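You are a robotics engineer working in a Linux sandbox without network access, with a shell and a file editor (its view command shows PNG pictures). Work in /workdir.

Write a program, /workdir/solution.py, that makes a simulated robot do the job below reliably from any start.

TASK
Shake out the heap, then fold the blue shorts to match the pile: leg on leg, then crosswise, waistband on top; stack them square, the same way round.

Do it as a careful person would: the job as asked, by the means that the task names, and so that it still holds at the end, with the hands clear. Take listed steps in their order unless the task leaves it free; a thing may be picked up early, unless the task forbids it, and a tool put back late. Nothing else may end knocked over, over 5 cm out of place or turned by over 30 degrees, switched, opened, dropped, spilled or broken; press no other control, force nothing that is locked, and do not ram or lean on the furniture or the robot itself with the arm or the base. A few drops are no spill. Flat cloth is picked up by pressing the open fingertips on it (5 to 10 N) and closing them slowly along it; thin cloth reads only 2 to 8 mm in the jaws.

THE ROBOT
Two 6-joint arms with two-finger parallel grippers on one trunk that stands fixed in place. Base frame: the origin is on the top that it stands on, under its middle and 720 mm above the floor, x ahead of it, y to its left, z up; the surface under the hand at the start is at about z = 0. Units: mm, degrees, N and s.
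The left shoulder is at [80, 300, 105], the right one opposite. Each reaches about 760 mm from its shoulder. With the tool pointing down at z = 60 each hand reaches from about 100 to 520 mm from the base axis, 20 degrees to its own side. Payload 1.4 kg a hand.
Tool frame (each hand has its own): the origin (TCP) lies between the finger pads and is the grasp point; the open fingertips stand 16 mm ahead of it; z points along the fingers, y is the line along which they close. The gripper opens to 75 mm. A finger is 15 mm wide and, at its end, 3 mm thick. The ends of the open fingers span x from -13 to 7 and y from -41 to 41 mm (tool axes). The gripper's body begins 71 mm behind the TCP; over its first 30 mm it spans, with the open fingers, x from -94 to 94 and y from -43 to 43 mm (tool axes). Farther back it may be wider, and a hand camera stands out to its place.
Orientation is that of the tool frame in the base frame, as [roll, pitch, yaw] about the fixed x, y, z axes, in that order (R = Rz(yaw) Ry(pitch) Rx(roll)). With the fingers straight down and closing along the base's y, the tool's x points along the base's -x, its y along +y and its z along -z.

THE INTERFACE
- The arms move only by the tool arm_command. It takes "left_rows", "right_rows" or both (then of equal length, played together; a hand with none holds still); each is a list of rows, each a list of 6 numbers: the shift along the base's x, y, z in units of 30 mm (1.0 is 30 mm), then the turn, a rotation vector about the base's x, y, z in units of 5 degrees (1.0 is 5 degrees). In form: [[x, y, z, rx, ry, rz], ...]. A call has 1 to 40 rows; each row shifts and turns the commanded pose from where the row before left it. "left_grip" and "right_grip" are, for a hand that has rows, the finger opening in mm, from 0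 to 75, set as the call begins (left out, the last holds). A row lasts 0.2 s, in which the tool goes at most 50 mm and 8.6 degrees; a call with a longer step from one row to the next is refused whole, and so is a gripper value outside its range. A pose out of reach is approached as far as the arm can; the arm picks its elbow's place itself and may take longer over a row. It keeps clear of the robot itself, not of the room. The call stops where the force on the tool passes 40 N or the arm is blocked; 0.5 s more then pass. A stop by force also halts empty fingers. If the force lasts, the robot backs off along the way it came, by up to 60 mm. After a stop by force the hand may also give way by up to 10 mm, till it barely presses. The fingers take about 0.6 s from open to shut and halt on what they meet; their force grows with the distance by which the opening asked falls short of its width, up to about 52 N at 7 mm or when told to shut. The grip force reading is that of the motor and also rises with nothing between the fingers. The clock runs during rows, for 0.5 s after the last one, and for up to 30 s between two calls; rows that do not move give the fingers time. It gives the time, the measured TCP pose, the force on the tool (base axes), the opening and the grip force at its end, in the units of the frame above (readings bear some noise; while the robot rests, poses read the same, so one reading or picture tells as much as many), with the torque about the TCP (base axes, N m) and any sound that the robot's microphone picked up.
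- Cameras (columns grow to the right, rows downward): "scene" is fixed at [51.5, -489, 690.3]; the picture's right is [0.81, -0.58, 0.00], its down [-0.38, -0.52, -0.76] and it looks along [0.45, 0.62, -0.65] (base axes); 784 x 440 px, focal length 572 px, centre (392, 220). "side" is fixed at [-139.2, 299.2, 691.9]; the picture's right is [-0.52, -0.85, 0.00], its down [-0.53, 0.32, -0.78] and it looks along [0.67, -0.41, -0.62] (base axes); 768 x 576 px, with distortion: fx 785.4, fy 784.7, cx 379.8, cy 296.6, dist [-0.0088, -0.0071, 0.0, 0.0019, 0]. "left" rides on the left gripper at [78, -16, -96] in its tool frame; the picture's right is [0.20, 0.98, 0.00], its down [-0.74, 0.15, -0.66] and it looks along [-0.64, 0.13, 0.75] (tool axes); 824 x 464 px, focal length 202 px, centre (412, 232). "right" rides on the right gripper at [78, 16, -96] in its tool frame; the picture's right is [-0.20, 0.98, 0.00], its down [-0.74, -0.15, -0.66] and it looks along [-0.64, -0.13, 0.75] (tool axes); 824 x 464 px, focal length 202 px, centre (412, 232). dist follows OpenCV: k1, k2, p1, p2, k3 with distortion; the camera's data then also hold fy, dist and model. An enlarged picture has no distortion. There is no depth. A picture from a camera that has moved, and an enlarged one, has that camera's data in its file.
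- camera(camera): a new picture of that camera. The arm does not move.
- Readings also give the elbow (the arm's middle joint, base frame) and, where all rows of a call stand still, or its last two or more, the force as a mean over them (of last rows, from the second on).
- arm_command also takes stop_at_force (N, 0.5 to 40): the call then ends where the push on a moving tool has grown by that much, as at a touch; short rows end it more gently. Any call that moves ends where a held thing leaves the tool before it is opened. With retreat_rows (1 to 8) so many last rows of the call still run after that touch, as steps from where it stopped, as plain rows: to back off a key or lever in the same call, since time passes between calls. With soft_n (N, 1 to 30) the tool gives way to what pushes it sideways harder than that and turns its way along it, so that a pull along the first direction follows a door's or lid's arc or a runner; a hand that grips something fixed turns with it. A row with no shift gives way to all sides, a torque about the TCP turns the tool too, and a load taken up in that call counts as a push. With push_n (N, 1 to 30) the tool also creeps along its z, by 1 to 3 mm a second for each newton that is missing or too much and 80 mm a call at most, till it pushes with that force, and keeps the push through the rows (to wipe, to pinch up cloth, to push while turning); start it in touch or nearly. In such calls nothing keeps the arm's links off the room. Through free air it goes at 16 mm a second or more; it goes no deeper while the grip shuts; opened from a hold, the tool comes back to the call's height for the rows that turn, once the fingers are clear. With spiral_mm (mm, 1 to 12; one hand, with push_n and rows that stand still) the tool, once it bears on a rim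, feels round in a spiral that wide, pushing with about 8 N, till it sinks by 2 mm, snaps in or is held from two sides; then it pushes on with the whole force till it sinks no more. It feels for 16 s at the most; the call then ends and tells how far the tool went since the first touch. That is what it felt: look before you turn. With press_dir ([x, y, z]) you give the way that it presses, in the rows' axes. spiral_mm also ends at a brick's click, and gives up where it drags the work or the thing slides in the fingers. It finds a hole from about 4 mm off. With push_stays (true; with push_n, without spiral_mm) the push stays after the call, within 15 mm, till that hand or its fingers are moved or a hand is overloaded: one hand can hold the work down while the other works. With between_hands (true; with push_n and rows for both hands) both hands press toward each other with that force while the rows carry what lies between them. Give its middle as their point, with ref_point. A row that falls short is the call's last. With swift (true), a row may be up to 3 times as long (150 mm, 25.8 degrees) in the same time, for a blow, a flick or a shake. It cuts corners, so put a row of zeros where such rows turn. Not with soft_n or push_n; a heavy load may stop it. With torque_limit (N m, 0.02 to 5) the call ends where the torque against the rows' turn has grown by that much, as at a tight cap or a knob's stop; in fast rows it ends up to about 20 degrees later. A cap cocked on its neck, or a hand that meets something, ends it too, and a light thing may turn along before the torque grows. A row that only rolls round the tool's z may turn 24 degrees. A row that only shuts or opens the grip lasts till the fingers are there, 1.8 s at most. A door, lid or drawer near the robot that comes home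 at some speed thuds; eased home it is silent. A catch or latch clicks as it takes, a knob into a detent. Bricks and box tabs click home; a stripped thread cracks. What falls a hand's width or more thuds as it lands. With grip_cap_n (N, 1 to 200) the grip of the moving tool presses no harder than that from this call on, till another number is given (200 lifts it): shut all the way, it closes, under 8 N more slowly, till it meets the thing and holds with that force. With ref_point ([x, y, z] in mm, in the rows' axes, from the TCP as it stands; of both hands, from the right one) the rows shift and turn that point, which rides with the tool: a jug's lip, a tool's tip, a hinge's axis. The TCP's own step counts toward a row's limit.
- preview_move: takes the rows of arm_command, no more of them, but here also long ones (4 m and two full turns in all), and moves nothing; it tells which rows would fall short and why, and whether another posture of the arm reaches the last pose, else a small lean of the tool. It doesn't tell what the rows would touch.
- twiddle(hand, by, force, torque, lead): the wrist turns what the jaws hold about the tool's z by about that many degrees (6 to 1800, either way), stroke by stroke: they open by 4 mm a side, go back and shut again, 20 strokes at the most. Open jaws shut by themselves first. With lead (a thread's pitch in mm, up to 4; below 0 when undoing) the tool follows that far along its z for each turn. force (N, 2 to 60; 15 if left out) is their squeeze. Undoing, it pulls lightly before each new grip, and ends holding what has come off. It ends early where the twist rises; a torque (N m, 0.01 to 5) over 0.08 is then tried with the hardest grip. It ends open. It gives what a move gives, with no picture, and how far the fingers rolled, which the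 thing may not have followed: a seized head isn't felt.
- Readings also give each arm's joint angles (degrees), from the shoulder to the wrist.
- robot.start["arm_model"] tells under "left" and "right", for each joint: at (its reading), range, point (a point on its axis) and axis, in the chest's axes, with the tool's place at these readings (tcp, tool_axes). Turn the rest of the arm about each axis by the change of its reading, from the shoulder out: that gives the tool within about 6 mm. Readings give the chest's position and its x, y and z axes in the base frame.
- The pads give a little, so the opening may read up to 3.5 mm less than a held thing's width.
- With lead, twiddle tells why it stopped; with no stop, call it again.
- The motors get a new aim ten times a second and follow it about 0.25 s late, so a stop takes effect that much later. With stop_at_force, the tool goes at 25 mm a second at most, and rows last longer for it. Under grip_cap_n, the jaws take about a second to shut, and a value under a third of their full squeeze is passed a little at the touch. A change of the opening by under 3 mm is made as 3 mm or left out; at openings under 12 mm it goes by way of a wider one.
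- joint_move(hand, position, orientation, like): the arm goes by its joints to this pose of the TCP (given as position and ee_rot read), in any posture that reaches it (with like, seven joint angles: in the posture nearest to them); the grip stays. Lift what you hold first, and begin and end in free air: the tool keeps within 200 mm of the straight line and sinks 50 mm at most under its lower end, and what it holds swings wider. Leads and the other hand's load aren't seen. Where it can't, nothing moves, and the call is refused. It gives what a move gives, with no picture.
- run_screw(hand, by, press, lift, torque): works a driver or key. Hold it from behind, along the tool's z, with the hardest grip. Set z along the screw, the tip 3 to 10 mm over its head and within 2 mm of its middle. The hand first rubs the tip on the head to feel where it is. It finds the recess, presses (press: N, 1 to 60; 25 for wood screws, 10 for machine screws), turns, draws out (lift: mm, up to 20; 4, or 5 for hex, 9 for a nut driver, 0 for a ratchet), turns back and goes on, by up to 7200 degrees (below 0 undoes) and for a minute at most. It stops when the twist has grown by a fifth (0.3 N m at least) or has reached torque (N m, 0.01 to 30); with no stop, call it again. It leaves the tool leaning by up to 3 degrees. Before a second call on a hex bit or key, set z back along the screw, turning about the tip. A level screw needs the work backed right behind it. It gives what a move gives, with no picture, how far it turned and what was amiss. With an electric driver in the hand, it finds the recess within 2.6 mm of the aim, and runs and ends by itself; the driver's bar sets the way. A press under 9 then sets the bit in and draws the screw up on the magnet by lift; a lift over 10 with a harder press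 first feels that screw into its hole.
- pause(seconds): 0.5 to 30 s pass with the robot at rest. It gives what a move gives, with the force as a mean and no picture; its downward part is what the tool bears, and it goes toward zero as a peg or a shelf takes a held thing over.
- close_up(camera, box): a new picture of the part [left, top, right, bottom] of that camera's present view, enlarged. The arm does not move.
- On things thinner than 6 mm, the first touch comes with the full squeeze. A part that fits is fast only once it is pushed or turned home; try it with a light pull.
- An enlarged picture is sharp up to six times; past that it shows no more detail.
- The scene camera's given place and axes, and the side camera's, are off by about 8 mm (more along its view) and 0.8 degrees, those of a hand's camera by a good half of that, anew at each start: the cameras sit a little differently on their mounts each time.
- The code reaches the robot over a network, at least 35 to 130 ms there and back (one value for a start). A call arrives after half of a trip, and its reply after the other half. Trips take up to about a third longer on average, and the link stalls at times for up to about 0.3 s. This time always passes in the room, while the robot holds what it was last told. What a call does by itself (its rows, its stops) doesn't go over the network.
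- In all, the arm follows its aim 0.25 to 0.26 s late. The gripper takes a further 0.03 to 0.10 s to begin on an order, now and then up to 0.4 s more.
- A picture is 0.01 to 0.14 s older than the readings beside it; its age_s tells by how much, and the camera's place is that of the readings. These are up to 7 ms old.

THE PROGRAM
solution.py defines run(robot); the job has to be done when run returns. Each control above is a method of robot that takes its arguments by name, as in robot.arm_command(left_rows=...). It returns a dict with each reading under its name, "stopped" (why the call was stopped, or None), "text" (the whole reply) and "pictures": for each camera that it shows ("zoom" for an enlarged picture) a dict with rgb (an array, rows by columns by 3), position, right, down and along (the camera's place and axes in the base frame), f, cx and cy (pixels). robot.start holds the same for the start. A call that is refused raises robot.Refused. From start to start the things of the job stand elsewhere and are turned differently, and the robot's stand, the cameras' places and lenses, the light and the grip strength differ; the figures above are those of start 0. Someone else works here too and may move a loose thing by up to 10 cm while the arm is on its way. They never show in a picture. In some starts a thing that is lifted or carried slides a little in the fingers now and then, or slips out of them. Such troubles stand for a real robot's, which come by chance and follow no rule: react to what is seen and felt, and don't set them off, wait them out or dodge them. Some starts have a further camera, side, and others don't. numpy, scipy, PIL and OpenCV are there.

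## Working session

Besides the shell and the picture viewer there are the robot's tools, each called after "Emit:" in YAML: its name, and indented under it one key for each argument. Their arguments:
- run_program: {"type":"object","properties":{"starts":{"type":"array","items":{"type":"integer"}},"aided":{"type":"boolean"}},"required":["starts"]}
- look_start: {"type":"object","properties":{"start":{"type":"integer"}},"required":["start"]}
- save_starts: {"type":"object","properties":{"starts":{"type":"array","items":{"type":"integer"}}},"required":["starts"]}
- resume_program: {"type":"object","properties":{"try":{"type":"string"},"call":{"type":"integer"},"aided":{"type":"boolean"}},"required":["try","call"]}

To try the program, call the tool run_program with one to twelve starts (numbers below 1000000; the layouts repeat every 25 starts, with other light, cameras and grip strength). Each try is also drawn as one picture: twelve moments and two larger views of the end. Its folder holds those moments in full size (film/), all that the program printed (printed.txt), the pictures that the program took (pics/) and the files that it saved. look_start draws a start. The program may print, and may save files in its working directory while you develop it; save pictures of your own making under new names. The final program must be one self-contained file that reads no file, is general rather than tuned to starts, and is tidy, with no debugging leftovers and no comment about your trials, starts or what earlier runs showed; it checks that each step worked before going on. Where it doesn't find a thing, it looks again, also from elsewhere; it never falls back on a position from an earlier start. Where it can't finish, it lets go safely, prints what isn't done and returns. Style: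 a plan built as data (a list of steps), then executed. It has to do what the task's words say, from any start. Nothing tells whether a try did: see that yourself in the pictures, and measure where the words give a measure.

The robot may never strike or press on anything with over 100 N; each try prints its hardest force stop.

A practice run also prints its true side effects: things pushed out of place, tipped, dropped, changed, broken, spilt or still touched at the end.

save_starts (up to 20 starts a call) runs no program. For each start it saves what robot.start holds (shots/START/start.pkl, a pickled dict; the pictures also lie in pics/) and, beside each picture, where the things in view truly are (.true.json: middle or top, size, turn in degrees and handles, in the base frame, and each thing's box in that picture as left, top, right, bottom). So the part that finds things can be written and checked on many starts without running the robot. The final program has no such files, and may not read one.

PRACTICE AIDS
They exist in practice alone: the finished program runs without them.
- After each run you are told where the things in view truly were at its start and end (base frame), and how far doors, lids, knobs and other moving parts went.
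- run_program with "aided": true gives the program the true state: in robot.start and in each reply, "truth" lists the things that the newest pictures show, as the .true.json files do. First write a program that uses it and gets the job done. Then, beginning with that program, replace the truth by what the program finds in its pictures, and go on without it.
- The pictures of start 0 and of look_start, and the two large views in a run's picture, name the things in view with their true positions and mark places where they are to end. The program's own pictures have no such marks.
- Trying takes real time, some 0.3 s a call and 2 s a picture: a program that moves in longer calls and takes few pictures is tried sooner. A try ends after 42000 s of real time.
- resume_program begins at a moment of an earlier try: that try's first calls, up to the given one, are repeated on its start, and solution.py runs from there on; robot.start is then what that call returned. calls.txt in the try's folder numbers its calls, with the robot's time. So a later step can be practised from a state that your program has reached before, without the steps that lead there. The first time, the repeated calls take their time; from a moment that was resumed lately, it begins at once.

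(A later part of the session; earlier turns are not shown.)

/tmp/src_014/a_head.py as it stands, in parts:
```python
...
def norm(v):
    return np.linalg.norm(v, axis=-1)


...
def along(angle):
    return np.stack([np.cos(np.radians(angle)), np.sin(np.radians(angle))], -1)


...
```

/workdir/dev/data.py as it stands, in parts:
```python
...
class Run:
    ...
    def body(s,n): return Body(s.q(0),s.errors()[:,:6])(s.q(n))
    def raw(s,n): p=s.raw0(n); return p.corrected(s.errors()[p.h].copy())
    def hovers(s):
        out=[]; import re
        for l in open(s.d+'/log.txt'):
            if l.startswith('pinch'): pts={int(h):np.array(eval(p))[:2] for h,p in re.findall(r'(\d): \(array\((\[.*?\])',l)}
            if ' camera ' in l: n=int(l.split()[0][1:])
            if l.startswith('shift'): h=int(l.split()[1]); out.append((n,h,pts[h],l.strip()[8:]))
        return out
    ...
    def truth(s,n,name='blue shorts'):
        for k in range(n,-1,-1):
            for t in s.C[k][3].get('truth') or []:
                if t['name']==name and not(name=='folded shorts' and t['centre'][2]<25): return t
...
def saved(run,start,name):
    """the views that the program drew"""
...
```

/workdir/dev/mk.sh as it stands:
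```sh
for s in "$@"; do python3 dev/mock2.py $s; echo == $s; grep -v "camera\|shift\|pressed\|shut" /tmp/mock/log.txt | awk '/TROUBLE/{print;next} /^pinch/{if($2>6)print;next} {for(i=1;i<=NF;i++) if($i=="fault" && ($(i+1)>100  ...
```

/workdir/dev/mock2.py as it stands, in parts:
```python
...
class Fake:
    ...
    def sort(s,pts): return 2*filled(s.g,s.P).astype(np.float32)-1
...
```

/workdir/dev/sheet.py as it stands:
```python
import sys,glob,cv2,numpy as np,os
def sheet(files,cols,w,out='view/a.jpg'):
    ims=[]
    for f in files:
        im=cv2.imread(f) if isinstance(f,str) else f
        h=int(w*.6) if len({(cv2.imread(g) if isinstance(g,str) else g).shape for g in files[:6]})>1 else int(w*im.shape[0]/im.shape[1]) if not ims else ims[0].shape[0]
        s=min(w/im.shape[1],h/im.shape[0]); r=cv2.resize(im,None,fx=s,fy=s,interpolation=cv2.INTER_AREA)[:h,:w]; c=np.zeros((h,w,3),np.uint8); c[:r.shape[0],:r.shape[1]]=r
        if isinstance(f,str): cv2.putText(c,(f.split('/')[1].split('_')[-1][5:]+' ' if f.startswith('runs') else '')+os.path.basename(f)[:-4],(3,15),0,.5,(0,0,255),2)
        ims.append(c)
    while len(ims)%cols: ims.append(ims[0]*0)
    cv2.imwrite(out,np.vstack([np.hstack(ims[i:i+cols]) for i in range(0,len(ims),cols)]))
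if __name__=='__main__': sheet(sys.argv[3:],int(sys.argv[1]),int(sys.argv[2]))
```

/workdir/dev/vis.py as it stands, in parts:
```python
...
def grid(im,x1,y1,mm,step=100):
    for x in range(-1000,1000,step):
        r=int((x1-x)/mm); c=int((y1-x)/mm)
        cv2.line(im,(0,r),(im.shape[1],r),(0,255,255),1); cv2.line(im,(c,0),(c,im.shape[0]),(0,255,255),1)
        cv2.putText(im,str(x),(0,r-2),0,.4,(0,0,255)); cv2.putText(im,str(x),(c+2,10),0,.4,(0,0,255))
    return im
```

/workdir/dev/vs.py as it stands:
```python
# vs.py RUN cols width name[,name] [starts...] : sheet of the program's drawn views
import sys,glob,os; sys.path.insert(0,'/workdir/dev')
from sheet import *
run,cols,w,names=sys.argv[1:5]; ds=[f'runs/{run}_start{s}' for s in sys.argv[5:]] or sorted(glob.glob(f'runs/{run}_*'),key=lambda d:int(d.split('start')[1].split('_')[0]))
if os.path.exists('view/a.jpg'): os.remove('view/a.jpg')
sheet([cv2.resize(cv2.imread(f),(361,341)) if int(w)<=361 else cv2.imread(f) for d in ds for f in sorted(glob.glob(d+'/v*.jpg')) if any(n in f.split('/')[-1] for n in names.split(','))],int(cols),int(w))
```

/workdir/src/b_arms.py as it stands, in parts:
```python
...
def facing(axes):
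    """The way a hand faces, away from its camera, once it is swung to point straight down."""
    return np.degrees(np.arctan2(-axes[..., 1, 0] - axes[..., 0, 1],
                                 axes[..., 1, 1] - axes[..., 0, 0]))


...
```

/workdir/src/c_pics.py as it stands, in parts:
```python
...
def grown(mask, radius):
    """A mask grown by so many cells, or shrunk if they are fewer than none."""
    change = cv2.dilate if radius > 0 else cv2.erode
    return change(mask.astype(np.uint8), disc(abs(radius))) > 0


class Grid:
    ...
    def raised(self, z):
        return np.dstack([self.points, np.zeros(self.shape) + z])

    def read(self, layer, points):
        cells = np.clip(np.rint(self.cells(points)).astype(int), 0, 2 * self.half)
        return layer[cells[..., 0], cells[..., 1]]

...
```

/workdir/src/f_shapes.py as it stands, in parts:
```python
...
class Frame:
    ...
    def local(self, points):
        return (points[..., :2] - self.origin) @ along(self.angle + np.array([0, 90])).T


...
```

Emit:
run_program:
  starts: [150,151,153,154,157,161,162,164,166,168,171,173]
  aided: true

```text
start 150: the program ran to its end; ended at 272 s after 151 calls; force stops 0; side effects: none; picture: runs/019_start150/film.png
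truly, at the start (base frame, mm): blue shorts middle [412.0, 127.0, 34.0], its own corners (two of the hem, then the upper outer ends) [[454.0, 108.0, 1.0], [472.0, 237.0, 1.0], [370.0, 257.0, 5.0], [314.0, 117.0, 2.0]], the middle of its top edge [407.0, 205.0, 1.0], 18% lying open; folded shorts middle [438.0, -299.0, 34.0], turned 93.0 degrees; folded shorts middle [457.0, -297.0, 18.0], turned 91.0 degrees; clothes board middle [443.0, -302.0, 5.0], turned 92.0 degrees
truly, at the end (base frame, mm): blue shorts middle [347.0, 160.0, 17.0], its own corners (two of the hem, then the upper outer ends) [[532.0, -11.0, 14.0], [553.0, 235.0, 2.0], [258.0, 182.0, 12.0], [184.0, 50.0, 6.0]], the middle of its top edge [251.0, 53.0, 7.0], 50% lying open; folded shorts middle [438.0, -299.0, 34.0], turned 93.0 degrees; folded shorts middle [457.0, -297.0, 18.0], turned 91.0 degrees; clothes board middle [443.0, -302.0, 5.0], turned 92.0 degrees
the jaws did not catch all of the cloth

start 151: the program ran to its end; ended at 280 s after 166 calls; force stops 0; side effects: none; picture: runs/019_start151/film.png
truly, at the start (base frame, mm): blue shorts middle [326.0, 227.0, 34.0], its own corners (two of the hem, then the upper outer ends) [[363.0, 198.0, 1.0], [409.0, 320.0, 1.0], [314.0, 362.0, 5.0], [229.0, 239.0, 2.0]], the middle of its top edge [339.0, 304.0, 1.0], 18% lying open; folded shorts middle [329.0, -240.0, 34.0], turned 92.0 degrees; folded shorts middle [348.0, -238.0, 18.0], turned 90.0 degrees; clothes board middle [333.0, -244.0, 5.0], turned 91.0 degrees; clay pot middle [350.0, -680.0, 43.0], turned 90.0 degrees
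truly, at the end (base frame, mm): blue shorts middle [318.0, 191.0, 21.0], its own corners (two of the hem, then the upper outer ends) [[498.0, 260.0, 1.0], [439.0, 351.0, 12.0], [136.0, 214.0, 11.0], [170.0, 229.0, 15.0]], the middle of its top edge [213.0, 121.0, 9.0], 30% lying open; folded shorts middle [329.0, -240.0, 34.0], turned 92.0 degrees; folded shorts middle [348.0, -238.0, 18.0], turned 90.0 degrees; clothes board middle [333.0, -244.0, 5.0], turned 91.0 degrees
truly, parts that move: table gas stove cartridge cover turns from 0 (shut) to 110 (open) degrees: -0 at the start, -0 to -0 on the way, -0 at the end
the cloth is out of reach
the cloth is out of reach

start 153: the program ran to its end; ended at 270 s after 153 calls; force stops 0; side effects: none; picture: runs/019_start153/film.png
truly, at the start (base frame, mm): blue shorts middle [431.0, 189.0, 34.0], its own corners (two of the hem, then the upper outer ends) [[478.0, 188.0, 1.0], [443.0, 313.0, 1.0], [342.0, 291.0, 5.0], [345.0, 141.0, 2.0]], the middle of its top edge [396.0, 259.0, 1.0], 18% lying open; folded shorts middle [391.0, -302.0, 34.0], turned 87.0 degrees; folded shorts middle [411.0, -306.0, 18.0], turned 84.0 degrees; clothes board middle [395.0, -306.0, 5.0], turned 85.0 degrees; clay pot middle [400.0, -730.0, 43.0], turned 90.0 degrees
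truly, at the end (base frame, mm): blue shorts middle [312.0, 105.0, 10.0], its own corners (two of the hem, then the upper outer ends) [[466.0, 326.0, 8.0], [514.0, -134.0, 13.0], [167.0, -84.0, 14.0], [166.0, 288.0, 9.0]], the middle of its top edge [165.0, 111.0, 2.0], 59% lying open; folded shorts middle [394.0, -302.0, 34.0], turned 86.0 degrees; folded shorts middle [413.0, -307.0, 18.0], turned 84.0 degrees; clothes board middle [395.0, -306.0, 5.0], turned 85.0 degrees
truly, parts that move: table gas stove cartridge cover turns from 0 (shut) to 110 (open) degrees: -0 at the start, -0 to -0 on the way, -0 at the end

start 154: the program ran to its end; ended at 213 s after 125 calls; force stops 0; side effects: none; picture: runs/019_start154/film.png
truly, at the start (base frame, mm): blue shorts middle [409.0, 94.0, 34.0], its own corners (two of the hem, then the upper outer ends) [[453.0, 77.0, 1.0], [462.0, 207.0, 1.0], [358.0, 220.0, 5.0], [313.0, 77.0, 2.0]], the middle of its top edge [399.0, 171.0, 1.0], 18% lying open; folded shorts middle [433.0, -359.0, 34.0], turned 89.0 degrees; folded shorts middle [453.0, -360.0, 18.0], turned 86.0 degrees; clothes board middle [437.0, -363.0, 5.0], turned 88.0 degrees
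truly, at the end (base frame, mm): blue shorts middle [319.0, 97.0, 14.0], its own corners (two of the hem, then the upper outer ends) [[495.0, -93.0, 2.0], [535.0, 205.0, 3.0], [241.0, 121.0, 19.0], [172.0, -58.0, 7.0]], the middle of its top edge [178.0, 134.0, 5.0], 48% lying open; folded shorts middle [433.0, -359.0, 34.0], turned 89.0 degrees; folded shorts middle [453.0, -360.0, 18.0], turned 86.0 degrees; clothes board middle [437.0, -363.0, 5.0], turned 88.0 degrees

start 157: the program ran to its end; ended at 275 s after 159 calls; force stops 0; side effects: none; picture: runs/019_start157/film.png
truly, at the start (base frame, mm): blue shorts middle [342.0, 94.0, 34.0], its own corners (two of the hem, then the upper outer ends) [[389.0, 92.0, 1.0], [355.0, 218.0, 1.0], [253.0, 197.0, 5.0], [256.0, 47.0, 2.0]], the middle of its top edge [308.0, 164.0, 1.0], 18% lying open; folded shorts middle [338.0, -361.0, 34.0], turned 94.0 degrees; folded shorts middle [357.0, -360.0, 18.0], turned 91.0 degrees; clothes board middle [342.0, -365.0, 5.0], turned 92.0 degrees
truly, at the end (base frame, mm): blue shorts middle [282.0, -15.0, 18.0], its own corners (two of the hem, then the upper outer ends) [[207.0, -254.0, 12.0], [206.0, 351.0, 4.0], [257.0, 79.0, 1.0], [326.0, -228.0, 58.0]], the middle of its top edge [297.0, -81.0, 4.0], 36% lying open; folded shorts middle [338.0, -361.0, 34.0], turned 94.0 degrees; folded shorts middle [357.0, -360.0, 18.0], turned 91.0 degrees; clothes board middle [342.0, -365.0, 5.0], turned 92.0 degrees

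start 161: the program ran to its end; ended at 222 s after 125 calls; force stops 0; side effects: none; picture: runs/019_start161/film.png
truly, at the start (base frame, mm): blue shorts middle [462.0, 167.0, 34.0], its own corners (two of the hem, then the upper outer ends) [[508.0, 167.0, 1.0], [471.0, 292.0, 1.0], [369.0, 267.0, 5.0], [377.0, 117.0, 2.0]], the middle of its top edge [425.0, 236.0, 1.0], 18% lying open; folded shorts middle [388.0, -271.0, 34.0], turned 94.0 degrees; folded shorts middle [407.0, -270.0, 18.0], turned 91.0 degrees; clothes board middle [393.0, -274.0, 5.0], turned 93.0 degrees; clay pot middle [400.0, -730.0, 43.0], turned 90.0 degrees
truly, at the end (base frame, mm): blue shorts middle [329.0, 159.0, 16.0], its own corners (two of the hem, then the upper outer ends) [[507.0, -44.0, 11.0], [522.0, 284.0, 4.0], [246.0, 258.0, 1.0], [194.0, 30.0, 2.0]], the middle of its top edge [229.0, 136.0, 4.0], 50% lying open; folded shorts middle [388.0, -271.0, 34.0], turned 94.0 degrees; folded shorts middle [407.0, -270.0, 18.0], turned 91.0 degrees; clothes board middle [393.0, -274.0, 5.0], turned 93.0 degrees

start 162: the program ran to its end; ended at 333 s after 191 calls; force stops 0; side effects: none; picture: runs/019_start162/film.png
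truly, at the start (base frame, mm): blue shorts middle [421.0, 96.0, 34.0], its own corners (two of the hem, then the upper outer ends) [[467.0, 92.0, 1.0], [442.0, 219.0, 1.0], [338.0, 205.0, 5.0], [332.0, 55.0, 2.0]], the middle of its top edge [391.0, 168.0, 1.0], 18% lying open; folded shorts middle [447.0, -342.0, 34.0], turned 94.0 degrees; folded shorts middle [465.0, -340.0, 18.0], turned 91.0 degrees; clothes board middle [451.0, -345.0, 5.0], turned 92.0 degrees
truly, at the end (base frame, mm): blue shorts middle [368.0, 20.0, 17.0], its own corners (two of the hem, then the upper outer ends) [[182.0, 214.0, 5.0], [375.0, 98.0, 2.0], [557.0, 50.0, 12.0], [337.0, 85.0, 45.0]], the middle of its top edge [390.0, 81.0, 22.0], 35% lying open; folded shorts middle [447.0, -342.0, 34.0], turned 94.0 degrees; folded shorts middle [466.0, -340.0, 18.0], turned 91.0 degrees; clothes board middle [451.0, -345.0, 5.0], turned 92.0 degrees
the arms were stopped (stopped in row 4 (right hand): the arm was blocked; the commanded pose is now the measured one)

start 164: the program ran to its end; ended at 313 s after 177 calls; force stops 0; side effects: none; picture: runs/019_start164/film.png
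truly, at the start (base frame, mm): blue shorts middle [396.0, 134.0, 34.0], its own corners (two of the hem, then the upper outer ends) [[442.0, 141.0, 1.0], [385.0, 258.0, 1.0], [289.0, 218.0, 5.0], [320.0, 72.0, 2.0]], the middle of its top edge [348.0, 196.0, 1.0], 18% lying open; folded shorts middle [346.0, -314.0, 34.0], turned 92.0 degrees; folded shorts middle [365.0, -311.0, 18.0], turned 89.0 degrees; clothes board middle [350.0, -318.0, 5.0], turned 90.0 degrees
truly, at the end (base frame, mm): blue shorts middle [327.0, 121.0, 12.0], its own corners (two of the hem, then the upper outer ends) [[522.0, 222.0, 3.0], [470.0, 284.0, 17.0], [186.0, 189.0, 11.0], [200.0, 178.0, 13.0]], the middle of its top edge [171.0, 19.0, 16.0], 38% lying open; folded shorts middle [346.0, -314.0, 34.0], turned 92.0 degrees; folded shorts middle [365.0, -311.0, 18.0], turned 89.0 degrees; clothes board middle [350.0, -318.0, 5.0], turned 90.0 degrees

start 166: the program ran to its end; ended at 301 s after 156 calls; force stops 0; side effects: none; picture: runs/019_start166/film.png
truly, at the start (base frame, mm): blue shorts middle [384.0, 216.0, 34.0], its own corners (two of the hem, then the upper outer ends) [[428.0, 201.0, 1.0], [433.0, 331.0, 1.0], [329.0, 340.0, 5.0], [288.0, 196.0, 2.0]], the middle of its top edge [371.0, 293.0, 1.0], 18% lying open; folded shorts middle [394.0, -256.0, 34.0], turned 95.0 degrees; folded shorts middle [413.0, -255.0, 18.0], turned 92.0 degrees; clothes board middle [399.0, -259.0, 5.0], turned 93.0 degrees; clay pot middle [400.0, -730.0, 43.0], turned 90.0 degrees
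truly, at the end (base frame, mm): blue shorts middle [301.0, 185.0, 15.0], its own corners (two of the hem, then the upper outer ends) [[455.0, 316.0, 14.0], [468.0, 263.0, 25.0], [178.0, 239.0, 26.0], [178.0, 242.0, 6.0]], the middle of its top edge [172.0, 74.0, 20.0], 29% lying open; folded shorts middle [394.0, -256.0, 34.0], turned 95.0 degrees; folded shorts middle [413.0, -255.0, 18.0], turned 92.0 degrees; clothes board middle [399.0, -259.0, 5.0], turned 93.0 degrees
truly, parts that move: table gas stove cartridge cover turns from 0 (shut) to 110 (open) degrees: -0 at the start, -0 to -0 on the way, -0 at the end

start 168: the program ran to its end; ended at 162 s after 94 calls; force stops 0; side effects: none; picture: runs/019_start168/film.png
truly, at the start (base frame, mm): blue shorts middle [425.0, 208.0, 34.0], its own corners (two of the hem, then the upper outer ends) [[471.0, 199.0, 1.0], [456.0, 328.0, 1.0], [352.0, 322.0, 5.0], [333.0, 174.0, 2.0]], the middle of its top edge [401.0, 282.0, 1.0], 18% lying open; folded shorts middle [349.0, -272.0, 34.0], turned 94.0 degrees; folded shorts middle [368.0, -271.0, 18.0], turned 91.0 degrees; clothes board middle [353.0, -276.0, 5.0], turned 93.0 degrees; clay pot middle [350.0, -680.0, 43.0], turned 90.0 degrees
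truly, at the end (base frame, mm): blue shorts middle [333.0, 130.0, 9.0], its own corners (two of the hem, then the upper outer ends) [[565.0, -79.0, 22.0], [512.0, 398.0, 5.0], [150.0, 296.0, 8.0], [173.0, -55.0, 1.0]], the middle of its top edge [176.0, 123.0, 2.0], 70% lying open; folded shorts middle [349.0, -272.0, 34.0], turned 94.0 degrees; folded shorts middle [368.0, -271.0, 18.0], turned 91.0 degrees; clothes board middle [353.0, -276.0, 5.0], turned 93.0 degrees
truly, parts that move: table gas stove cartridge cover turns from 0 (shut) to 110 (open) degrees: -0 at the start, -0 to -0 on the way, -0 at the end
the cloth no longer lies where it was seen

start 171: the program ran to its end; ended at 225 s after 130 calls; force stops 0; side effects: none; picture: runs/019_start171/film.png
truly, at the start (base frame, mm): blue shorts middle [369.0, 210.0, 34.0], its own corners (two of the hem, then the upper outer ends) [[415.0, 201.0, 1.0], [402.0, 331.0, 1.0], [298.0, 327.0, 5.0], [276.0, 178.0, 2.0]], the middle of its top edge [346.0, 285.0, 1.0], 18% lying open; folded shorts middle [300.0, -274.0, 34.0], turned 91.0 degrees; folded shorts middle [319.0, -271.0, 18.0], turned 89.0 degrees; clothes board middle [304.0, -278.0, 5.0], turned 90.0 degrees
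truly, at the end (base frame, mm): blue shorts middle [373.0, 138.0, 4.0], its own corners (two of the hem, then the upper outer ends) [[536.0, 50.0, -89.0], [526.0, 250.0, -119.0], [272.0, 146.0, 9.0], [181.0, -2.0, 3.0]], the middle of its top edge [250.0, 150.0, 13.0], 45% lying open; folded shorts middle [300.0, -274.0, 34.0], turned 91.0 degrees; folded shorts middle [319.0, -271.0, 18.0], turned 89.0 degrees; clothes board middle [304.0, -278.0, 5.0], turned 90.0 degrees
the jaws did not catch all of the cloth

start 173: the program ran to its end; ended at 294 s after 156 calls; force stops 0; side effects: none; picture: runs/019_start173/film.png
truly, at the start (base frame, mm): blue shorts middle [423.0, 211.0, 34.0], its own corners (two of the hem, then the upper outer ends) [[469.0, 217.0, 1.0], [414.0, 335.0, 1.0], [318.0, 297.0, 5.0], [347.0, 150.0, 2.0]], the middle of its top edge [377.0, 274.0, 1.0], 18% lying open; folded shorts middle [439.0, -284.0, 34.0], turned 90.0 degrees; folded shorts middle [459.0, -283.0, 18.0], turned 87.0 degrees; clothes board middle [443.0, -288.0, 5.0], turned 89.0 degrees; clay pot middle [450.0, -680.0, 43.0], turned 90.0 degrees
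truly, at the end (base frame, mm): blue shorts middle [253.0, 83.0, 20.0], its own corners (two of the hem, then the upper outer ends) [[246.0, 24.0, 6.0], [367.0, 137.0, 2.0], [149.0, 182.0, 2.0], [162.0, 210.0, 22.0]], the middle of its top edge [113.0, 124.0, 6.0], 23% lying open; folded shorts middle [439.0, -285.0, 34.0], turned 90.0 degrees; folded shorts middle [459.0, -283.0, 18.0], turned 87.0 degrees; clothes board middle [443.0, -288.0, 5.0], turned 89.0 degrees
truly, parts that move: table gas stove cartridge cover turns from 0 (shut) to 110 (open) degrees: -0 at the start, -0 to -0 on the way, -0 at the end
```

```bash
cd /workdir; for d in runs/019_*; do echo "== $d $(ls $d | grep '^v.*jpg' | sed 's/.jpg//;s/v.._//' | tr '\n' ' ')"; sed 's/array//g; s/  */ /g; s/\.0\b//g' $d/log.txt | grep -E "^(VARIANT|grips|placed|TROUBLE|span|halved|end)" | cut -c1-200 | tr '\n' '|'; echo; done; python3 dev/vs.py 019 6 300 first
```

```text
== runs/019_start150 heap first MI after again again again again 
VARIANT {'face': -45, 'peel': 40, 'skew': (0, 0), 'brush': 0}|span 290 246|span 388 342|TROUBLE the jaws did not catch all of the cloth|span 333 279|span 246 196|span 207 162|
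== runs/019_start151 heap first MI half90 end re re after re after re 
VARIANT {'face': -70, 'peel': 40, 'skew': (0, 0), 'brush': 0}|span 290 234|span 360 317|span 368|halved -78 0.9 [ -5.5 -13.8] [485. 286.8]|grips [[260, 250], [214, 48]]|placed [[257, 246], [218, 43]] [69. 67.]|end [[159, 246, 44], [121, 215, 44], [15, 189, 60], [47, 189, 48], [16, 20, 55]] quad [[273, 273], [15, 189], [15, 17], [261, -21]] 100|span 148 110|TROUBLE the cloth is out of reach|TROUBLE the cloth is out of reach|
== runs/019_start153 heap first MI half93 end re re 
VARIANT {'face': -45, 'peel': 80, 'skew': (-6, 10), 'brush': 0}|span 290 239|span 372 350|span 359|halved -81 0.93 [-3.8 -2.8] [476.2 278.2]|grips [[250, 243], [219, 45]]|placed [[246, 236], [226, 41]] [66. 68.]|end [[89, 277, 44], [136, 263, 43], [10, 171, 69], [-9, 172, 55], [5, -2, 56]] quad [[88, 290], [5, -2], [248, 1], [280, 245]] 88|span 409 367|
== runs/019_start154 heap first again again again 
VARIANT {'face': -70, 'peel': 80, 'skew': (0, 0), 'brush': 0}|span 290 238|span 320 284|span 317 271|span 269 212|span 241 188|
== runs/019_start157 heap first MI half92 end re re 
VARIANT {'face': -45, 'peel': 40, 'skew': (0, 0), 'brush': 0}|span 290 249|span 402 351|span 369|halved -78 0.92 [-5.9 -5.8] [473.3 279.5]|grips [[252, 243], [207, 46]]|placed [[246, 231], [213, 45]] [72. 65.]|end [[121, 247, 44], [180, 211, 44], [3, 182, 69], [5, 188, 61], [4, 11, 53]] quad [[289, 245], [5, 189], [4, 11], [242, 20]] 94|span 588 556|
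== runs/019_start161 heap first again again again 
VARIANT {'face': -70, 'peel': 40, 'skew': (-6, 10), 'brush': 0}|span 290 242|span 299 260|span 294 247|span 286 229|span 287 229|
== runs/019_start162 heap first MI half92 end after re re re 
VARIANT {'face': -45, 'peel': 80, 'skew': (0, 0), 'brush': 15}|span 290 253|span 380 350|span 373|halved -79 0.92 [-3.6 -4.4] [474. 278.7]|grips [[258, 237], [213, 52]]|placed [[252, 230], [224, 48]] [69. 65.]|end [[140, 236, 44], [173, 201, 43], [36, 173, 70], [14, 170, 65], [30, 14, 74]] quad [[289, 256], [13, 174], [13, 14], [241, 10]] 102|TROUBLE the arms were stopped (stopped in row 4 (right hand): the arm was blocked; the commanded pose is now the measured one)|span 269 238|span 151 128|
== runs/019_start164 heap first MI half93 end re re re 
VARIANT {'face': -70, 'peel': 80, 'skew': (0, 0), 'brush': 15}|span 290 234|span 392 351|span 374|halved -82 0.93 [ -6.4 -11.4] [475.7 277. ]|grips [[258, 242], [202, 47]]|placed [[255, 235], [207, 44]] [61. 66.]|end [[127, 262, 44], [161, 244, 44], [9, 171, 84], [11, 164, 55], [17, 2, 61]] quad [[94, 276], [14, 0], [233, 2], [289, 258]] 88|span 206 174|span 222 171|
== runs/019_start166 heap first MI half91 end re re 
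VARIANT {'face': -45, 'peel': 40, 'skew': (-6, 10), 'brush': 15}|span 290 246|span 343 322|span 377|halved -78 0.91 [ -3.5 -13.9] [488.8 285.9]|grips [[251, 247], [217, 41]]|placed [[248, 241], [226, 40]] [67. 67.]|end [[86, 274, 44], [89, 205, 43], [12, 195, 79], [9, 193, 46], [4, 35, 57]] quad [[262, 268], [88, 288], [3, 26], [237, -5]] 90|span 212 173|
== runs/019_start168 heap first MI after again again 
VARIANT {'face': -70, 'peel': 40, 'skew': (0, 0), 'brush': 15}|span 290 243|span 386 354|TROUBLE the cloth no longer lies where it was seen|span 418 373|
== runs/019_start171 heap first MI after again again again again 
VARIANT {'face': -45, 'peel': 80, 'skew': (0, 0), 'brush': 15}|span 290 238|span 380 344|TROUBLE the jaws did not catch all of the cloth|span 318 272|span 177 129|TROUBLE the waistband does not show|
== runs/019_start173 heap first MI half93 end re re 
VARIANT {'face': -70, 'peel': 80, 'skew': (-6, 10), 'brush': 15}|span 290 244|span 363 346|span 365|halved -80 0.93 [-3.1 -3.5] [486. 281.4]|grips [[247, 244], [210, 44]]|placed [[241, 238], [218, 42]] [69. 67.]|end [[84, 236, 48], [125, 262, 44], [7, 177, 70], [12, 182, 58], [6, 4, 57]] quad [[109, 271], [6, 4], [249, 6], [275, 257]] 84|span 157 121|
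```

View /workdir/view/a.jpg

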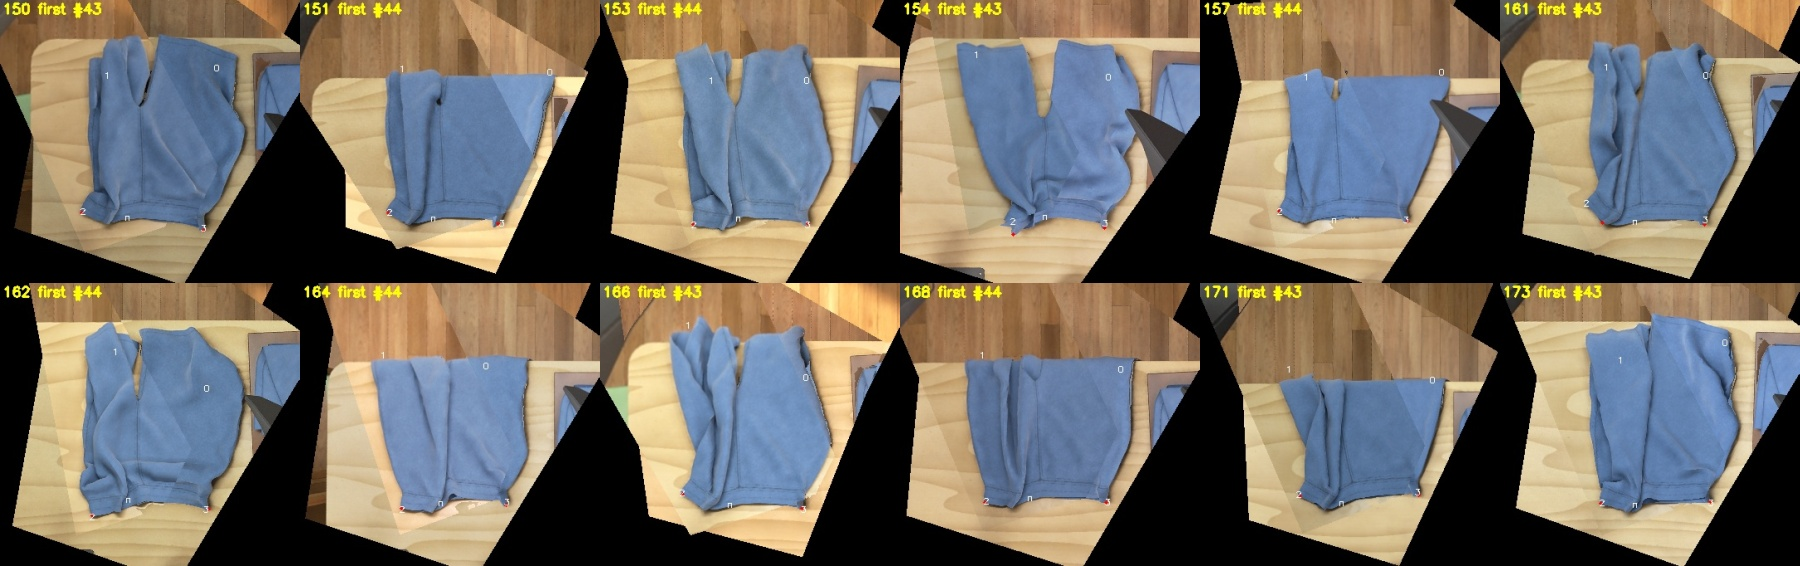

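```bash
cd /workdir; python3 dev/vs.py 019 6 300 MI,half; cp view/a.jpg view/b.jpg; python3 dev/vs.py 019 4 450 end
```

```text
(no output)
```

View /workdir/view/b.jpg

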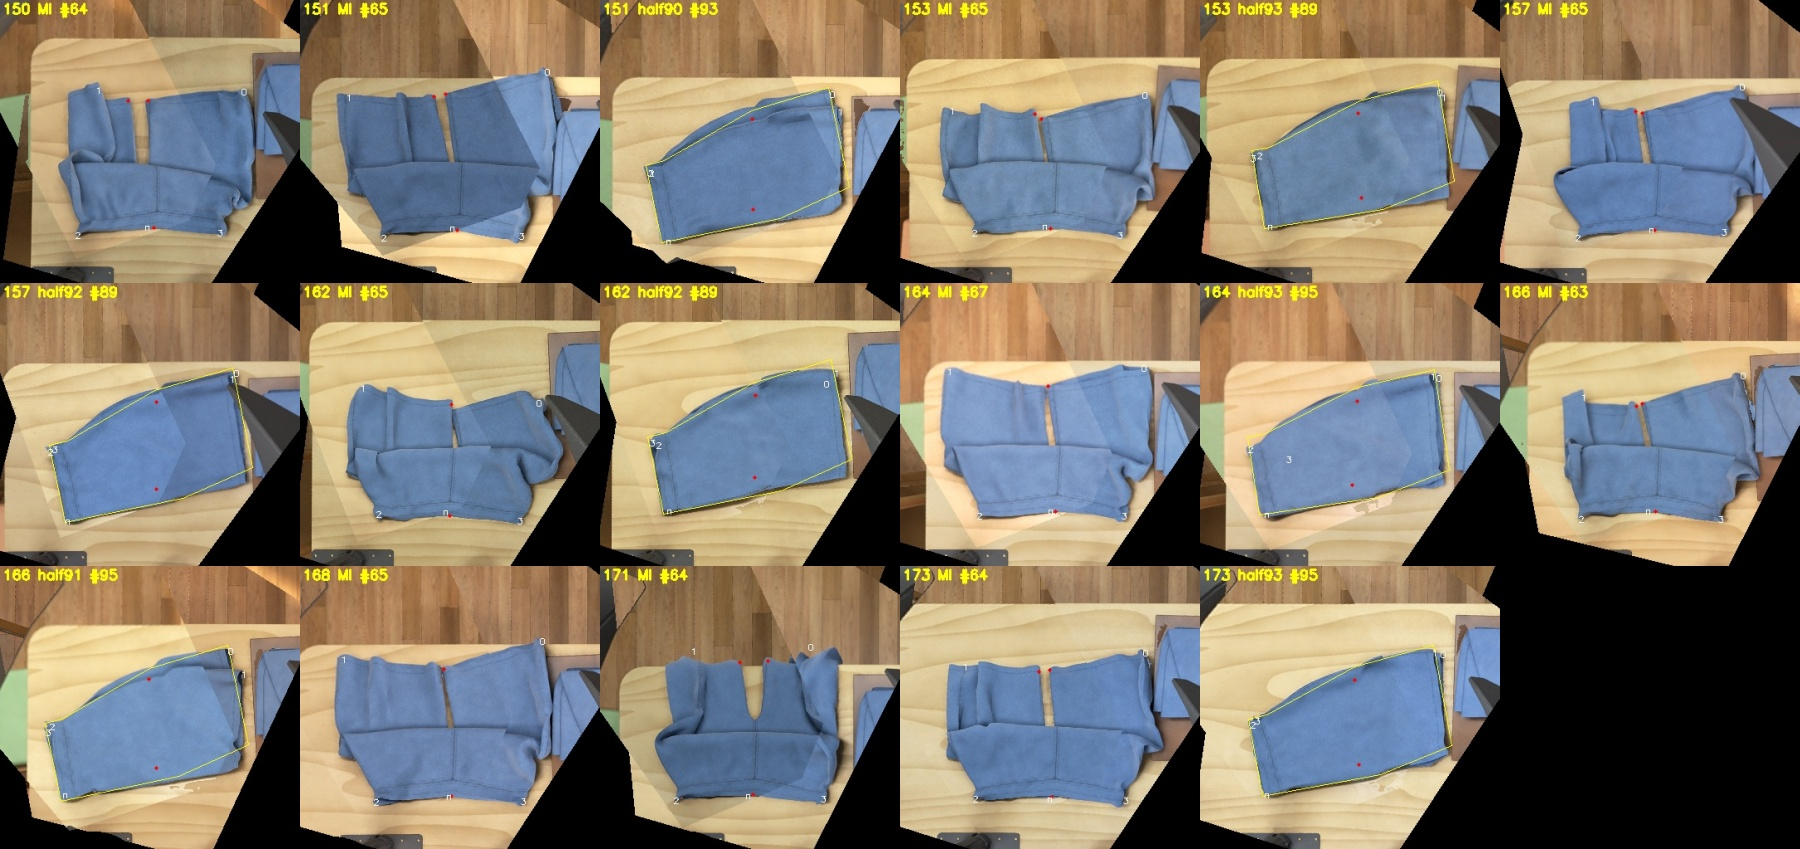

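View /workdir/view/a.jpg

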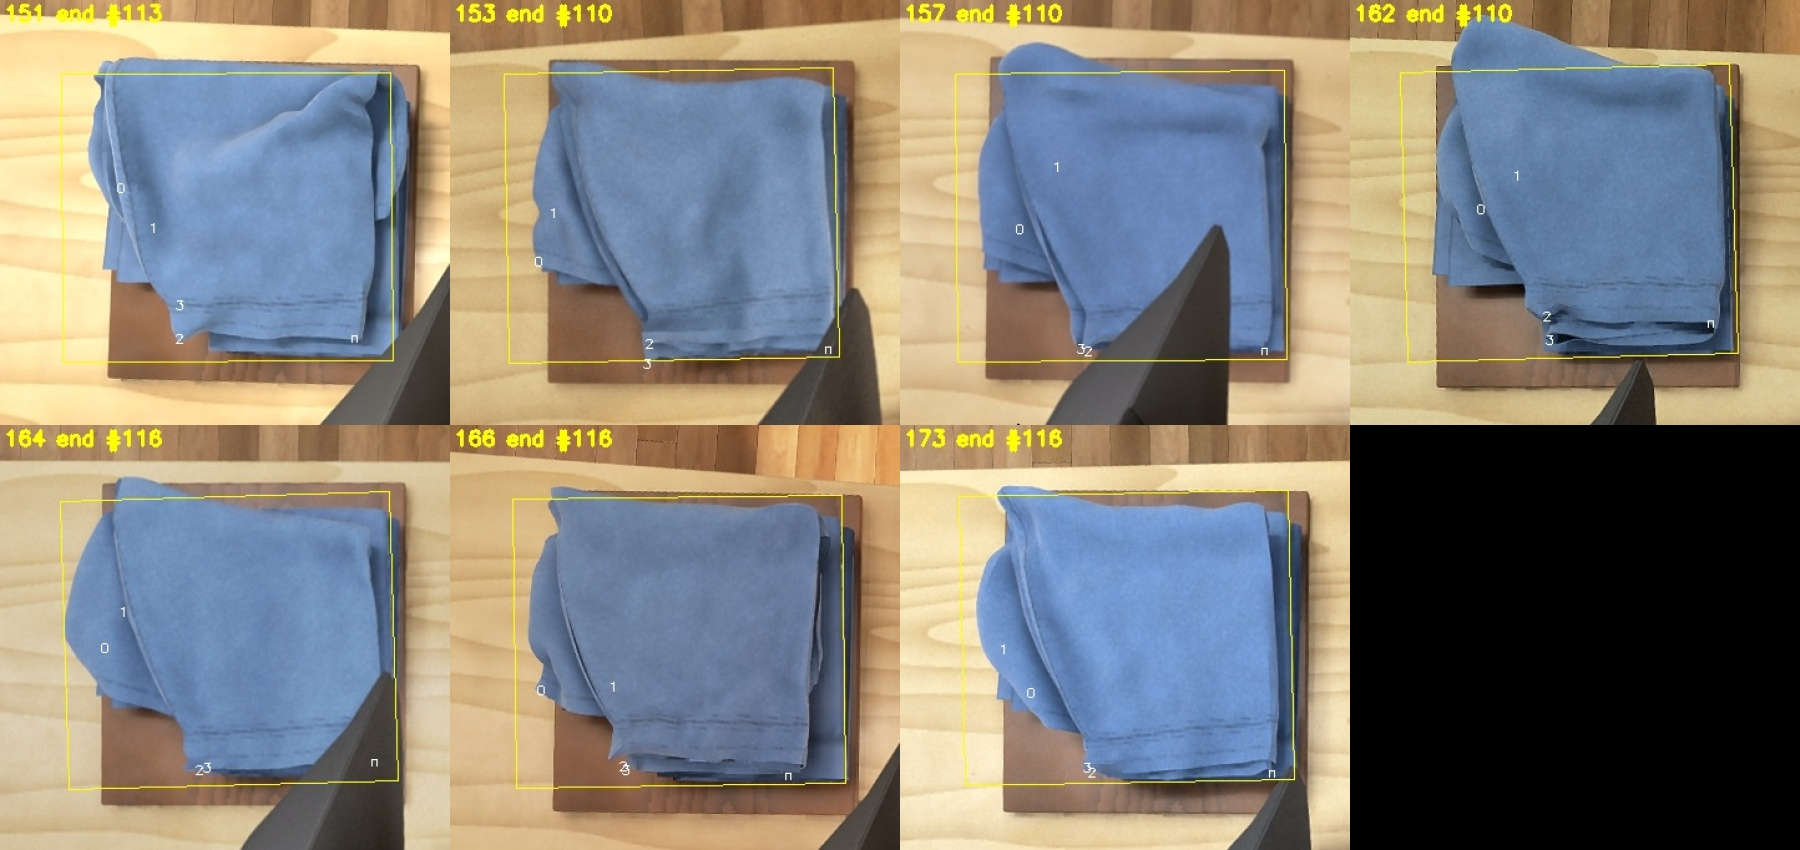

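```bash
cd /workdir; for s in 150 151 153 157 162 164 166 168 171 173; do echo "== $s"; sed 's/array//g; s/  */ /g; s/\.0\b//g' runs/019_start$s/log.txt | awk '/^span/{n++} n>=2&&n<=3' | awk '/^end|TROUBLE/{exit} /^TRY|^shift/{printf "%s | ", $0}' | sed 's/(\[ */[/g; s/\])/]/g; s/, /,/g' | cut -c1-700; echo; done; python3 - <<'E'
import sys; sys.path.insert(0,'/workdir/dev')
from data import *
for s in (150,151,153,154,157,161,162,164,166,168,171,173):
    R=Run('019',s); print(s,[R.truth(n)['lies_open'] for n in R.zooms[1:8:2]],end='; ')
R=Run('019',153); print(R.truth(110)); print(R.truth(110,'folded shorts'))
R=Run('019',168); print([(n,R.C[n][4]) for n,h,p,l in R.hovers()][5])
E
grep -n "def pair_legs" -A22 old/src_015/h_job.py
```

```text
== 150
shift 0 0 | shift 1 0.31 | TRY 7 {0: (3.5,60,4.4,[6.9,-6.7,5.9]),1: (3.5,75,2,[4.4,4.7,8. ])} | TRY 4 {1: (3.5,75,2,[8.4,7.4,6.9])} | TRY 4 {1: (3.5,75,2,[10.3,8.5,5.1])} | 

== 151
shift 0 0 | shift 1 0.13 | TRY 7 {0: (3.5,60,6.9,[5.8,-2.7,4.7]),1: (3.5,75,3,[5.3,3.6,7.4])} | TRY 4 {1: (3.5,75,3.7,[2.9,3.7,4.8])} | shift 0 0 | shift 1 0 | TRY 7 {0: (3,75,4.4,[0.2,14.1,2.9]),1: (3,75,6.9,[9.8,20.6,8.9])} | 

== 153
shift 0 0 | shift 1 0.08 | TRY 7 {0: (3.5,60,5.3,[6.6,-1.2,4.9]),1: (3.5,75,4.2,[1.4,0. ,4.9])} | shift 0 0 | shift 1 0 | TRY 7 {0: (3,75,8.4,[2. ,18.6,3.7]),1: (3,75,8,[4.1,23.9,7.4])} | 

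== 157
shift 0 0 | shift 1 0.08 | TRY 7 {0: (3.5,60,4.5,[6.3,-7.5,5.5]),1: (3.5,75,4.2,[-2.6,-2.4,5.2])} | shift 0 0 | shift 1 0 | TRY 7 {0: (3,75,6.5,[-2.7,22. ,5.4]),1: (3,75,6.3,[6.7,26.4,10.5])} | 

== 162
shift 0 0 | shift 1 0 | TRY 7 {0: (3.5,60,4.9,[2.4,0.8,4.9]),1: (3.5,75,3.8,[-0.8,6.2,3. ])} | shift 0 0 | shift 1 0 | TRY 7 {0: (3,75,7.3,[-4.1,15.8,4.3]),1: (3,75,7.3,[4.5,20.4,11.4])} | 

== 164
shift 0 0 | shift 1 0.05 | TRY 7 {0: (3.5,60,7,[3.9,-3.9,5.7]),1: (3.5,75,3.4,[1.7,-0.4,7. ])} | TRY 4 {1: (3.5,75,3.5,[2.6,-0.4,4.8])} | shift 0 0.04 | shift 1 0 | TRY 7 {0: (3,75,6.3,[4.2,16.6,4.1]),1: (3,75,8.1,[4.4,31.2,10.6])} | 

== 166
shift 0 0 | shift 1 0.07 | TRY 7 {0: (3.5,60,6.6,[9.5,-1.1,6.7]),1: (3.5,75,3.3,[1.5,2.9,8.4])} | TRY 4 {1: (3.5,75,3.3,[11.6,-0.2,7.5])} | TRY 4 {1: (3.5,75,4,[10.7,-0.9,6.7])} | shift 0 0 | shift 1 0 | TRY 7 {0: (3,75,5,[0.4,17.5,3.3]),1: (3,75,6.9,[5.6,26.4,9.7])} | 

== 168
shift 0 0 | shift 1 0.57 | 

== 171
shift 0 0 | shift 1 0 | TRY 7 {0: (3.5,60,4.7,[3.8,-3.8,4.8]),1: (3.5,75,2.2,[8.1,-1.9,4.9])} | TRY 4 {1: (3.5,75,2.2,[11.3,-13.2,4. ])} | TRY 4 {1: (3.5,75,1.8,[10.8,-16.6,0.9])} | 

== 173
shift 0 0 | shift 1 0.38 | TRY 7 {0: (3.5,60,6.3,[6.4,-7. ,5.5]),1: (3.5,75,3.3,[2.1,3.6,5.2])} | TRY 4 {1: (3.5,75,3.3,[6.2,3.8,3.4])} | TRY 4 {1: (3.5,75,3.6,[6.2,3.8,1.8])} | shift 0 0.03 | shift 1 0 | TRY 7 {0: (3,75,7.3,[2.6,21.6,4.4]),1: (3,75,8.2,[3.6,33. ,7.8])} | 

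150 [0.18, 0.6, 0.56, 0.55]; 151 [0.18, 0.54, 0.67, 0.5]; 153 [0.18, 0.55, 0.59, 0.48]; 154 [0.18, 0.59, 0.52, 0.52]; 157 [0.18, 0.53, 0.56, 0.47]; 161 [0.18, 0.53, 0.47, 0.5]; 162 [0.18, 0.59, 0.56, 0.47]; 164 [0.18, 0.52, 0.64, 0.46]; 166 [0.18, 0.57, 0.52, 0.5]; 168 [0.18, 0.56, 0.67, 0.67]; 171 [0.18, 0.44, 0.57, 0.54]; 173 [0.18, 0.59, 0.62, 0.48]; {'name': 'blue shorts', 'centre': [402.0, -324.0, 54.0], 'corners': [[356.0, -158.0, 46.0], [252.0, -443.0, 56.0], [495.0, -457.0, 65.0], [544.0, -216.0, 51.0]], 'top_z': 88.0, 'own_corners': [[356.0, -171.0, 44.0], [402.0, -188.0, 43.0], [270.0, -271.0, 69.0], [251.0, -268.0, 55.0]], 'lies_open': 0.28, 'neck': [252.0, -443.0, 56.0]}
{'name': 'folded shorts', 'centre': [391.0, -302.0, 34.0], 'size': [317.0, 278.0, 16.0], 'yaw': 87.0, 'tilt': 0, 'foot_top_z': [26.0, 42.0]}
(68, '/workdir/runs/019_start168/pics/084_right.png')
72:    def pair_legs(self):
73-        left, right = self.desk.place(inner_hem_corners(self.view, self.desk))
74-        log("I", left, right)
75-        if abs(left - right)[0] < 18 and norm(left - right) < 45:
76-            return
77-        self.hands.pinch(self.view, {0: Pinch(left + [-14, 10], -20, 40)}, lift=20)
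78-        goal = self.arms.aim(0).point + at(right - left + [0, 20], -8)
79-        self.hands.carry([{0: replace(self.arms.aim(0), point=goal)}])
80-        self.arms.settle([0], 4, 1)
81-        self.hands.release(30)
82-        self.look()
83-
84-    def fold_lengthwise(self, inset=35):
85-        hands = self.hands
86-        ends = waist_corners(self.view, self.desk)
87-        middle, clearness = waist_middle(self.view, *ends)
88-        left, right = self.desk.place(inner_hem_corners(self.view, self.desk))
89-        self.draw("MI", [middle, left, right])  # log
90-        jaws = left - right + [0, 46]
91-        hands.pinch(self.view, {
92-            0: Pinch(middle + [inset, 0], 0, self.V["open"], -90, least=3.5),
93-            1: Pinch((left + right) / 2 - [20, 0], heading(jaws) - 90, min(75, norm(jaws)), -80,
94-                     least=3.5)})
```

```bash
cd /workdir; python3 - <<'E'
import sys,re; sys.path.insert(0,'/workdir/dev')
from data import *
for s in (153,162,157,173):
    R=Run('019',s); L=open(R.d+'/log.txt').read().split('\n'); pl=[l for l in L if l.startswith('pile')][0]; v=[float(x) for x in re.findall(r'-?\d+\.\d*',pl)]; P=Frame(np.array(v[:2]),v[2]); t=R.truth(7,'folded shorts'); print(s,v,'truth',P.local(np.array(t['centre'])),t['yaw']-90)
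    i=[k for k,l in enumerate(L) if l.startswith('grips')][0]; n0=int(L[i-1].split()[0][1:]); print(' half top',R.truth(n0-8)['top_z'])
    for n in range(n0+1,n0+8):
        c=R.C[n]
        if c[1]!='arm_command': break
        tips,ax,_=R.body(n); print('  ',n,len(c[2]['left_rows']),np.c_[P.local(tips),tips[:,2]].round().astype(int).tolist(),(ax[:,:2,2]*100).round().astype(int).tolist(),(facing(ax)-P.angle).round(),c[3]['left_grip_width'],c[3]['right_grip_width'])
E
cat > /tmp/ch.py <<'E'
import sys; sys.path.insert(0,'/workdir/dev')
from data import *
def changed(picture, view, point):
    inside = grown(view.cloth, -7) & (norm(view.grid.points - point) < 180)
    return int((picture.sort(view.grid.raised(view.z))[inside] < 0).sum() * 4/100)
for d in sorted(glob.glob('runs/019_*'))[::2]+['runs/019_start168']:
    s=int(d.split('start')[1]); V=[v for v in saved('019',s,'') if v.z<20]; R=V[0].R
    out=[]
    for n,h,p,l in R.hovers()[:8]:
        v=[v for v in V if v.n<n][-1]; pic=R.raw(n); c=changed(pic,v,p); sh=[]
        for a in (0,90,180,270):
            pic2=R.raw(n); pic2.place=pic2.place+at(40*along(a),0); sh.append(changed(pic2,v,p))
        out.append(f'{c}{sh}')
    print(s,*out)
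E
python3 /tmp/ch.py | sed 's/, /,/g'
```

```text
153 [247.4, -440.4, -4.160668842377987, 0.9627813403747014] truth [133.2 148.5] -3.0
 half top 39.0
   100 28 [[1, 241, 323], [-13, 54, 328]] [[25, -63], [66, -23]] [55. 57.] 6.5 7.2
   101 20 [[227, 233, 74], [208, 43, 70]] [[39, -45], [3, -1]] [72. 85.] 6.5 6.8
   102 1 [[239, 235, 71], [220, 41, 67]] [[41, -45], [5, -1]] [72. 87.] 6.5 6.8
   103 1 [[246, 236, 66], [226, 41, 68]] [[43, -44], [7, -1]] [73. 87.] 6.5 6.8
   104 1 [[262, 247, 67], [239, 41, 69]] [[47, -42], [12, -2]] [75. 88.] 30.4 30.0
   105 5 [[266, 250, 118], [271, 37, 139]] [[52, -44], [24, -5]] [76. 92.] 30.4 30.0
   106 21 [[-17, 915, 306], [44, -89, 339]] [[64, 7], [67, -18]] [ 171. -162.] 74.9 74.5
162 [318.3, -498.2, 2.486768262780714, 0.9457801766437685] truth [135.4 150.5] 4.0
 half top 44.0
   100 28 [[9, 241, 317], [-18, 58, 326]] [[37, -84], [46, -23]] [-99.  73.] 7.3 5.9
   101 19 [[236, 231, 80], [210, 50, 79]] [[54, -74], [4, 3]] [-91.  85.] 7.3 5.9
   102 1 [[251, 230, 72], [223, 50, 73]] [[55, -74], [7, -1]] [-94.  84.] 7.3 5.9
   103 1 [[252, 230, 69], [224, 48, 65]] [[55, -74], [7, -2]] [-94.  84.] 7.3 5.9
   104 1 [[261, 238, 67], [222, 46, 65]] [[56, -73], [6, -3]] [-93.  84.] 30.1 29.7
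   105 6 [[279, 242, 88], [295, 31, 168]] [[55, -74], [39, -11]] [-123.   89.] 30.1 29.7
   106 23 [[23, 971, 314], [-13, -1, 318]] [[65, 3], [60, -8]] [ 159. -166.] 74.9 74.9
157 [215.1, -517.4, 3.44536938715018, 0.9413784645572725] truth [132.1 148.7] 4.0
 half top 45.0
   100 28 [[7, 241, 308], [-20, 59, 318]] [[13, -88], [45, -40]] [-91.  68.] 6.0 5.8
   101 18 [[226, 234, 80], [200, 50, 68]] [[37, -68], [-2, 4]] [-83.  85.] 6.1 5.8
   102 1 [[239, 233, 73], [210, 47, 66]] [[39, -68], [1, 2]] [-83.  84.] 6.0 5.8
   103 1 [[246, 231, 72], [213, 45, 65]] [[41, -67], [1, 1]] [-83.  84.] 6.0 5.8
   104 1 [[271, 249, 72], [221, 36, 66]] [[48, -62], [4, -3]] [-80.  84.] 30.0 29.8
   105 5 [[276, 259, 106], [253, 30, 151]] [[48, -62], [14, -8]] [-97.  85.] 30.0 29.8
   106 22 [[140, 983, 306], [79, -10, 336]] [[64, 7], [68, -14]] [ 161. -170.] 74.8 74.5
173 [300.9, -424.7, -1.09393047307546, 0.9721370143149284] truth [135.4 143.3] 0.0
 half top 32.0
   106 27 [[7, 246, 319], [-21, 62, 316]] [[30, -61], [57, -22]] [59. 54.] 6.9 6.6
   107 20 [[223, 233, 73], [199, 43, 69]] [[44, -44], [3, -1]] [74. 87.] 6.9 6.6
   108 1 [[235, 236, 71], [212, 42, 67]] [[47, -43], [6, -1]] [75. 89.] 6.9 6.6
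   109 1 [[241, 238, 69], [218, 42, 67]] [[49, -42], [8, -1]] [76. 89.] 6.9 6.6
   110 1 [[262, 253, 65], [229, 41, 67]] [[54, -38], [11, -1]] [78. 90.] 29.7 29.4
   111 5 [[276, 255, 107], [263, 39, 154]] [[60, -41], [29, -3]] [80. 95.] 29.7 29.4
   112 22 [[-24, 907, 311], [-6, -93, 328]] [[65, 9], [65, -15]] [ 169. -165.] 74.9 74.9
150 0[50,1,2,42] 14[91,22,0,26] 0[18,0,2,47] 4[61,51,5,5] 0[45,0,0,4] 0[0,16,15,19] 1[40,0,2,60] 0[53,50,1,2]
153 0[47,12,0,36] 3[45,27,0,0] 0[25,0,0,50] 2[46,50,4,5] 0[55,0,0,5] 0[0,3,27,3] 0[0,0,59,0] 2[100,10,0,0]
157 0[52,13,0,34] 9[68,35,0,1] 0[17,0,0,55] 0[47,46,0,0] 0[50,0,0,5] 0[0,4,37,17] 0[0,4,85,15] 0[99,17,0,0]
162 0[31,6,0,32] 7[67,31,0,2] 0[32,0,0,47] 0[57,47,0,0] 0[45,0,0,6] 0[1,3,74,2] 0[0,1,94,24] 0[84,15,0,0]
166 0[32,2,5,38] 13[87,23,0,20] 0[15,0,1,49] 0[50,39,0,0] 0[46,0,0,1] 0[0,9,36,12] 0[0,0,59,7] 0[112,5,0,0]
171 0[40,7,1,35] 6[62,22,0,2] 0[24,0,0,62] 0[15,48,0,0] 0[48,10,4,17] 0[0,24,36,26] 0[26,0,2,48] 0[28,44,0,0]
168 0[57,8,0,41] 21[102,44,0,23] 0[37,0,0,60] 0[57,53,0,0] 0[50,0,0,3] 0[0,4,8,5] 0[59,0,0,24] 0[39,31,0,0]
```

```bash
cd /workdir; python3 dev/vs.py 019 6 300 again,_re 154 161 153 164 166 173 151
```

```text
(no output)
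```

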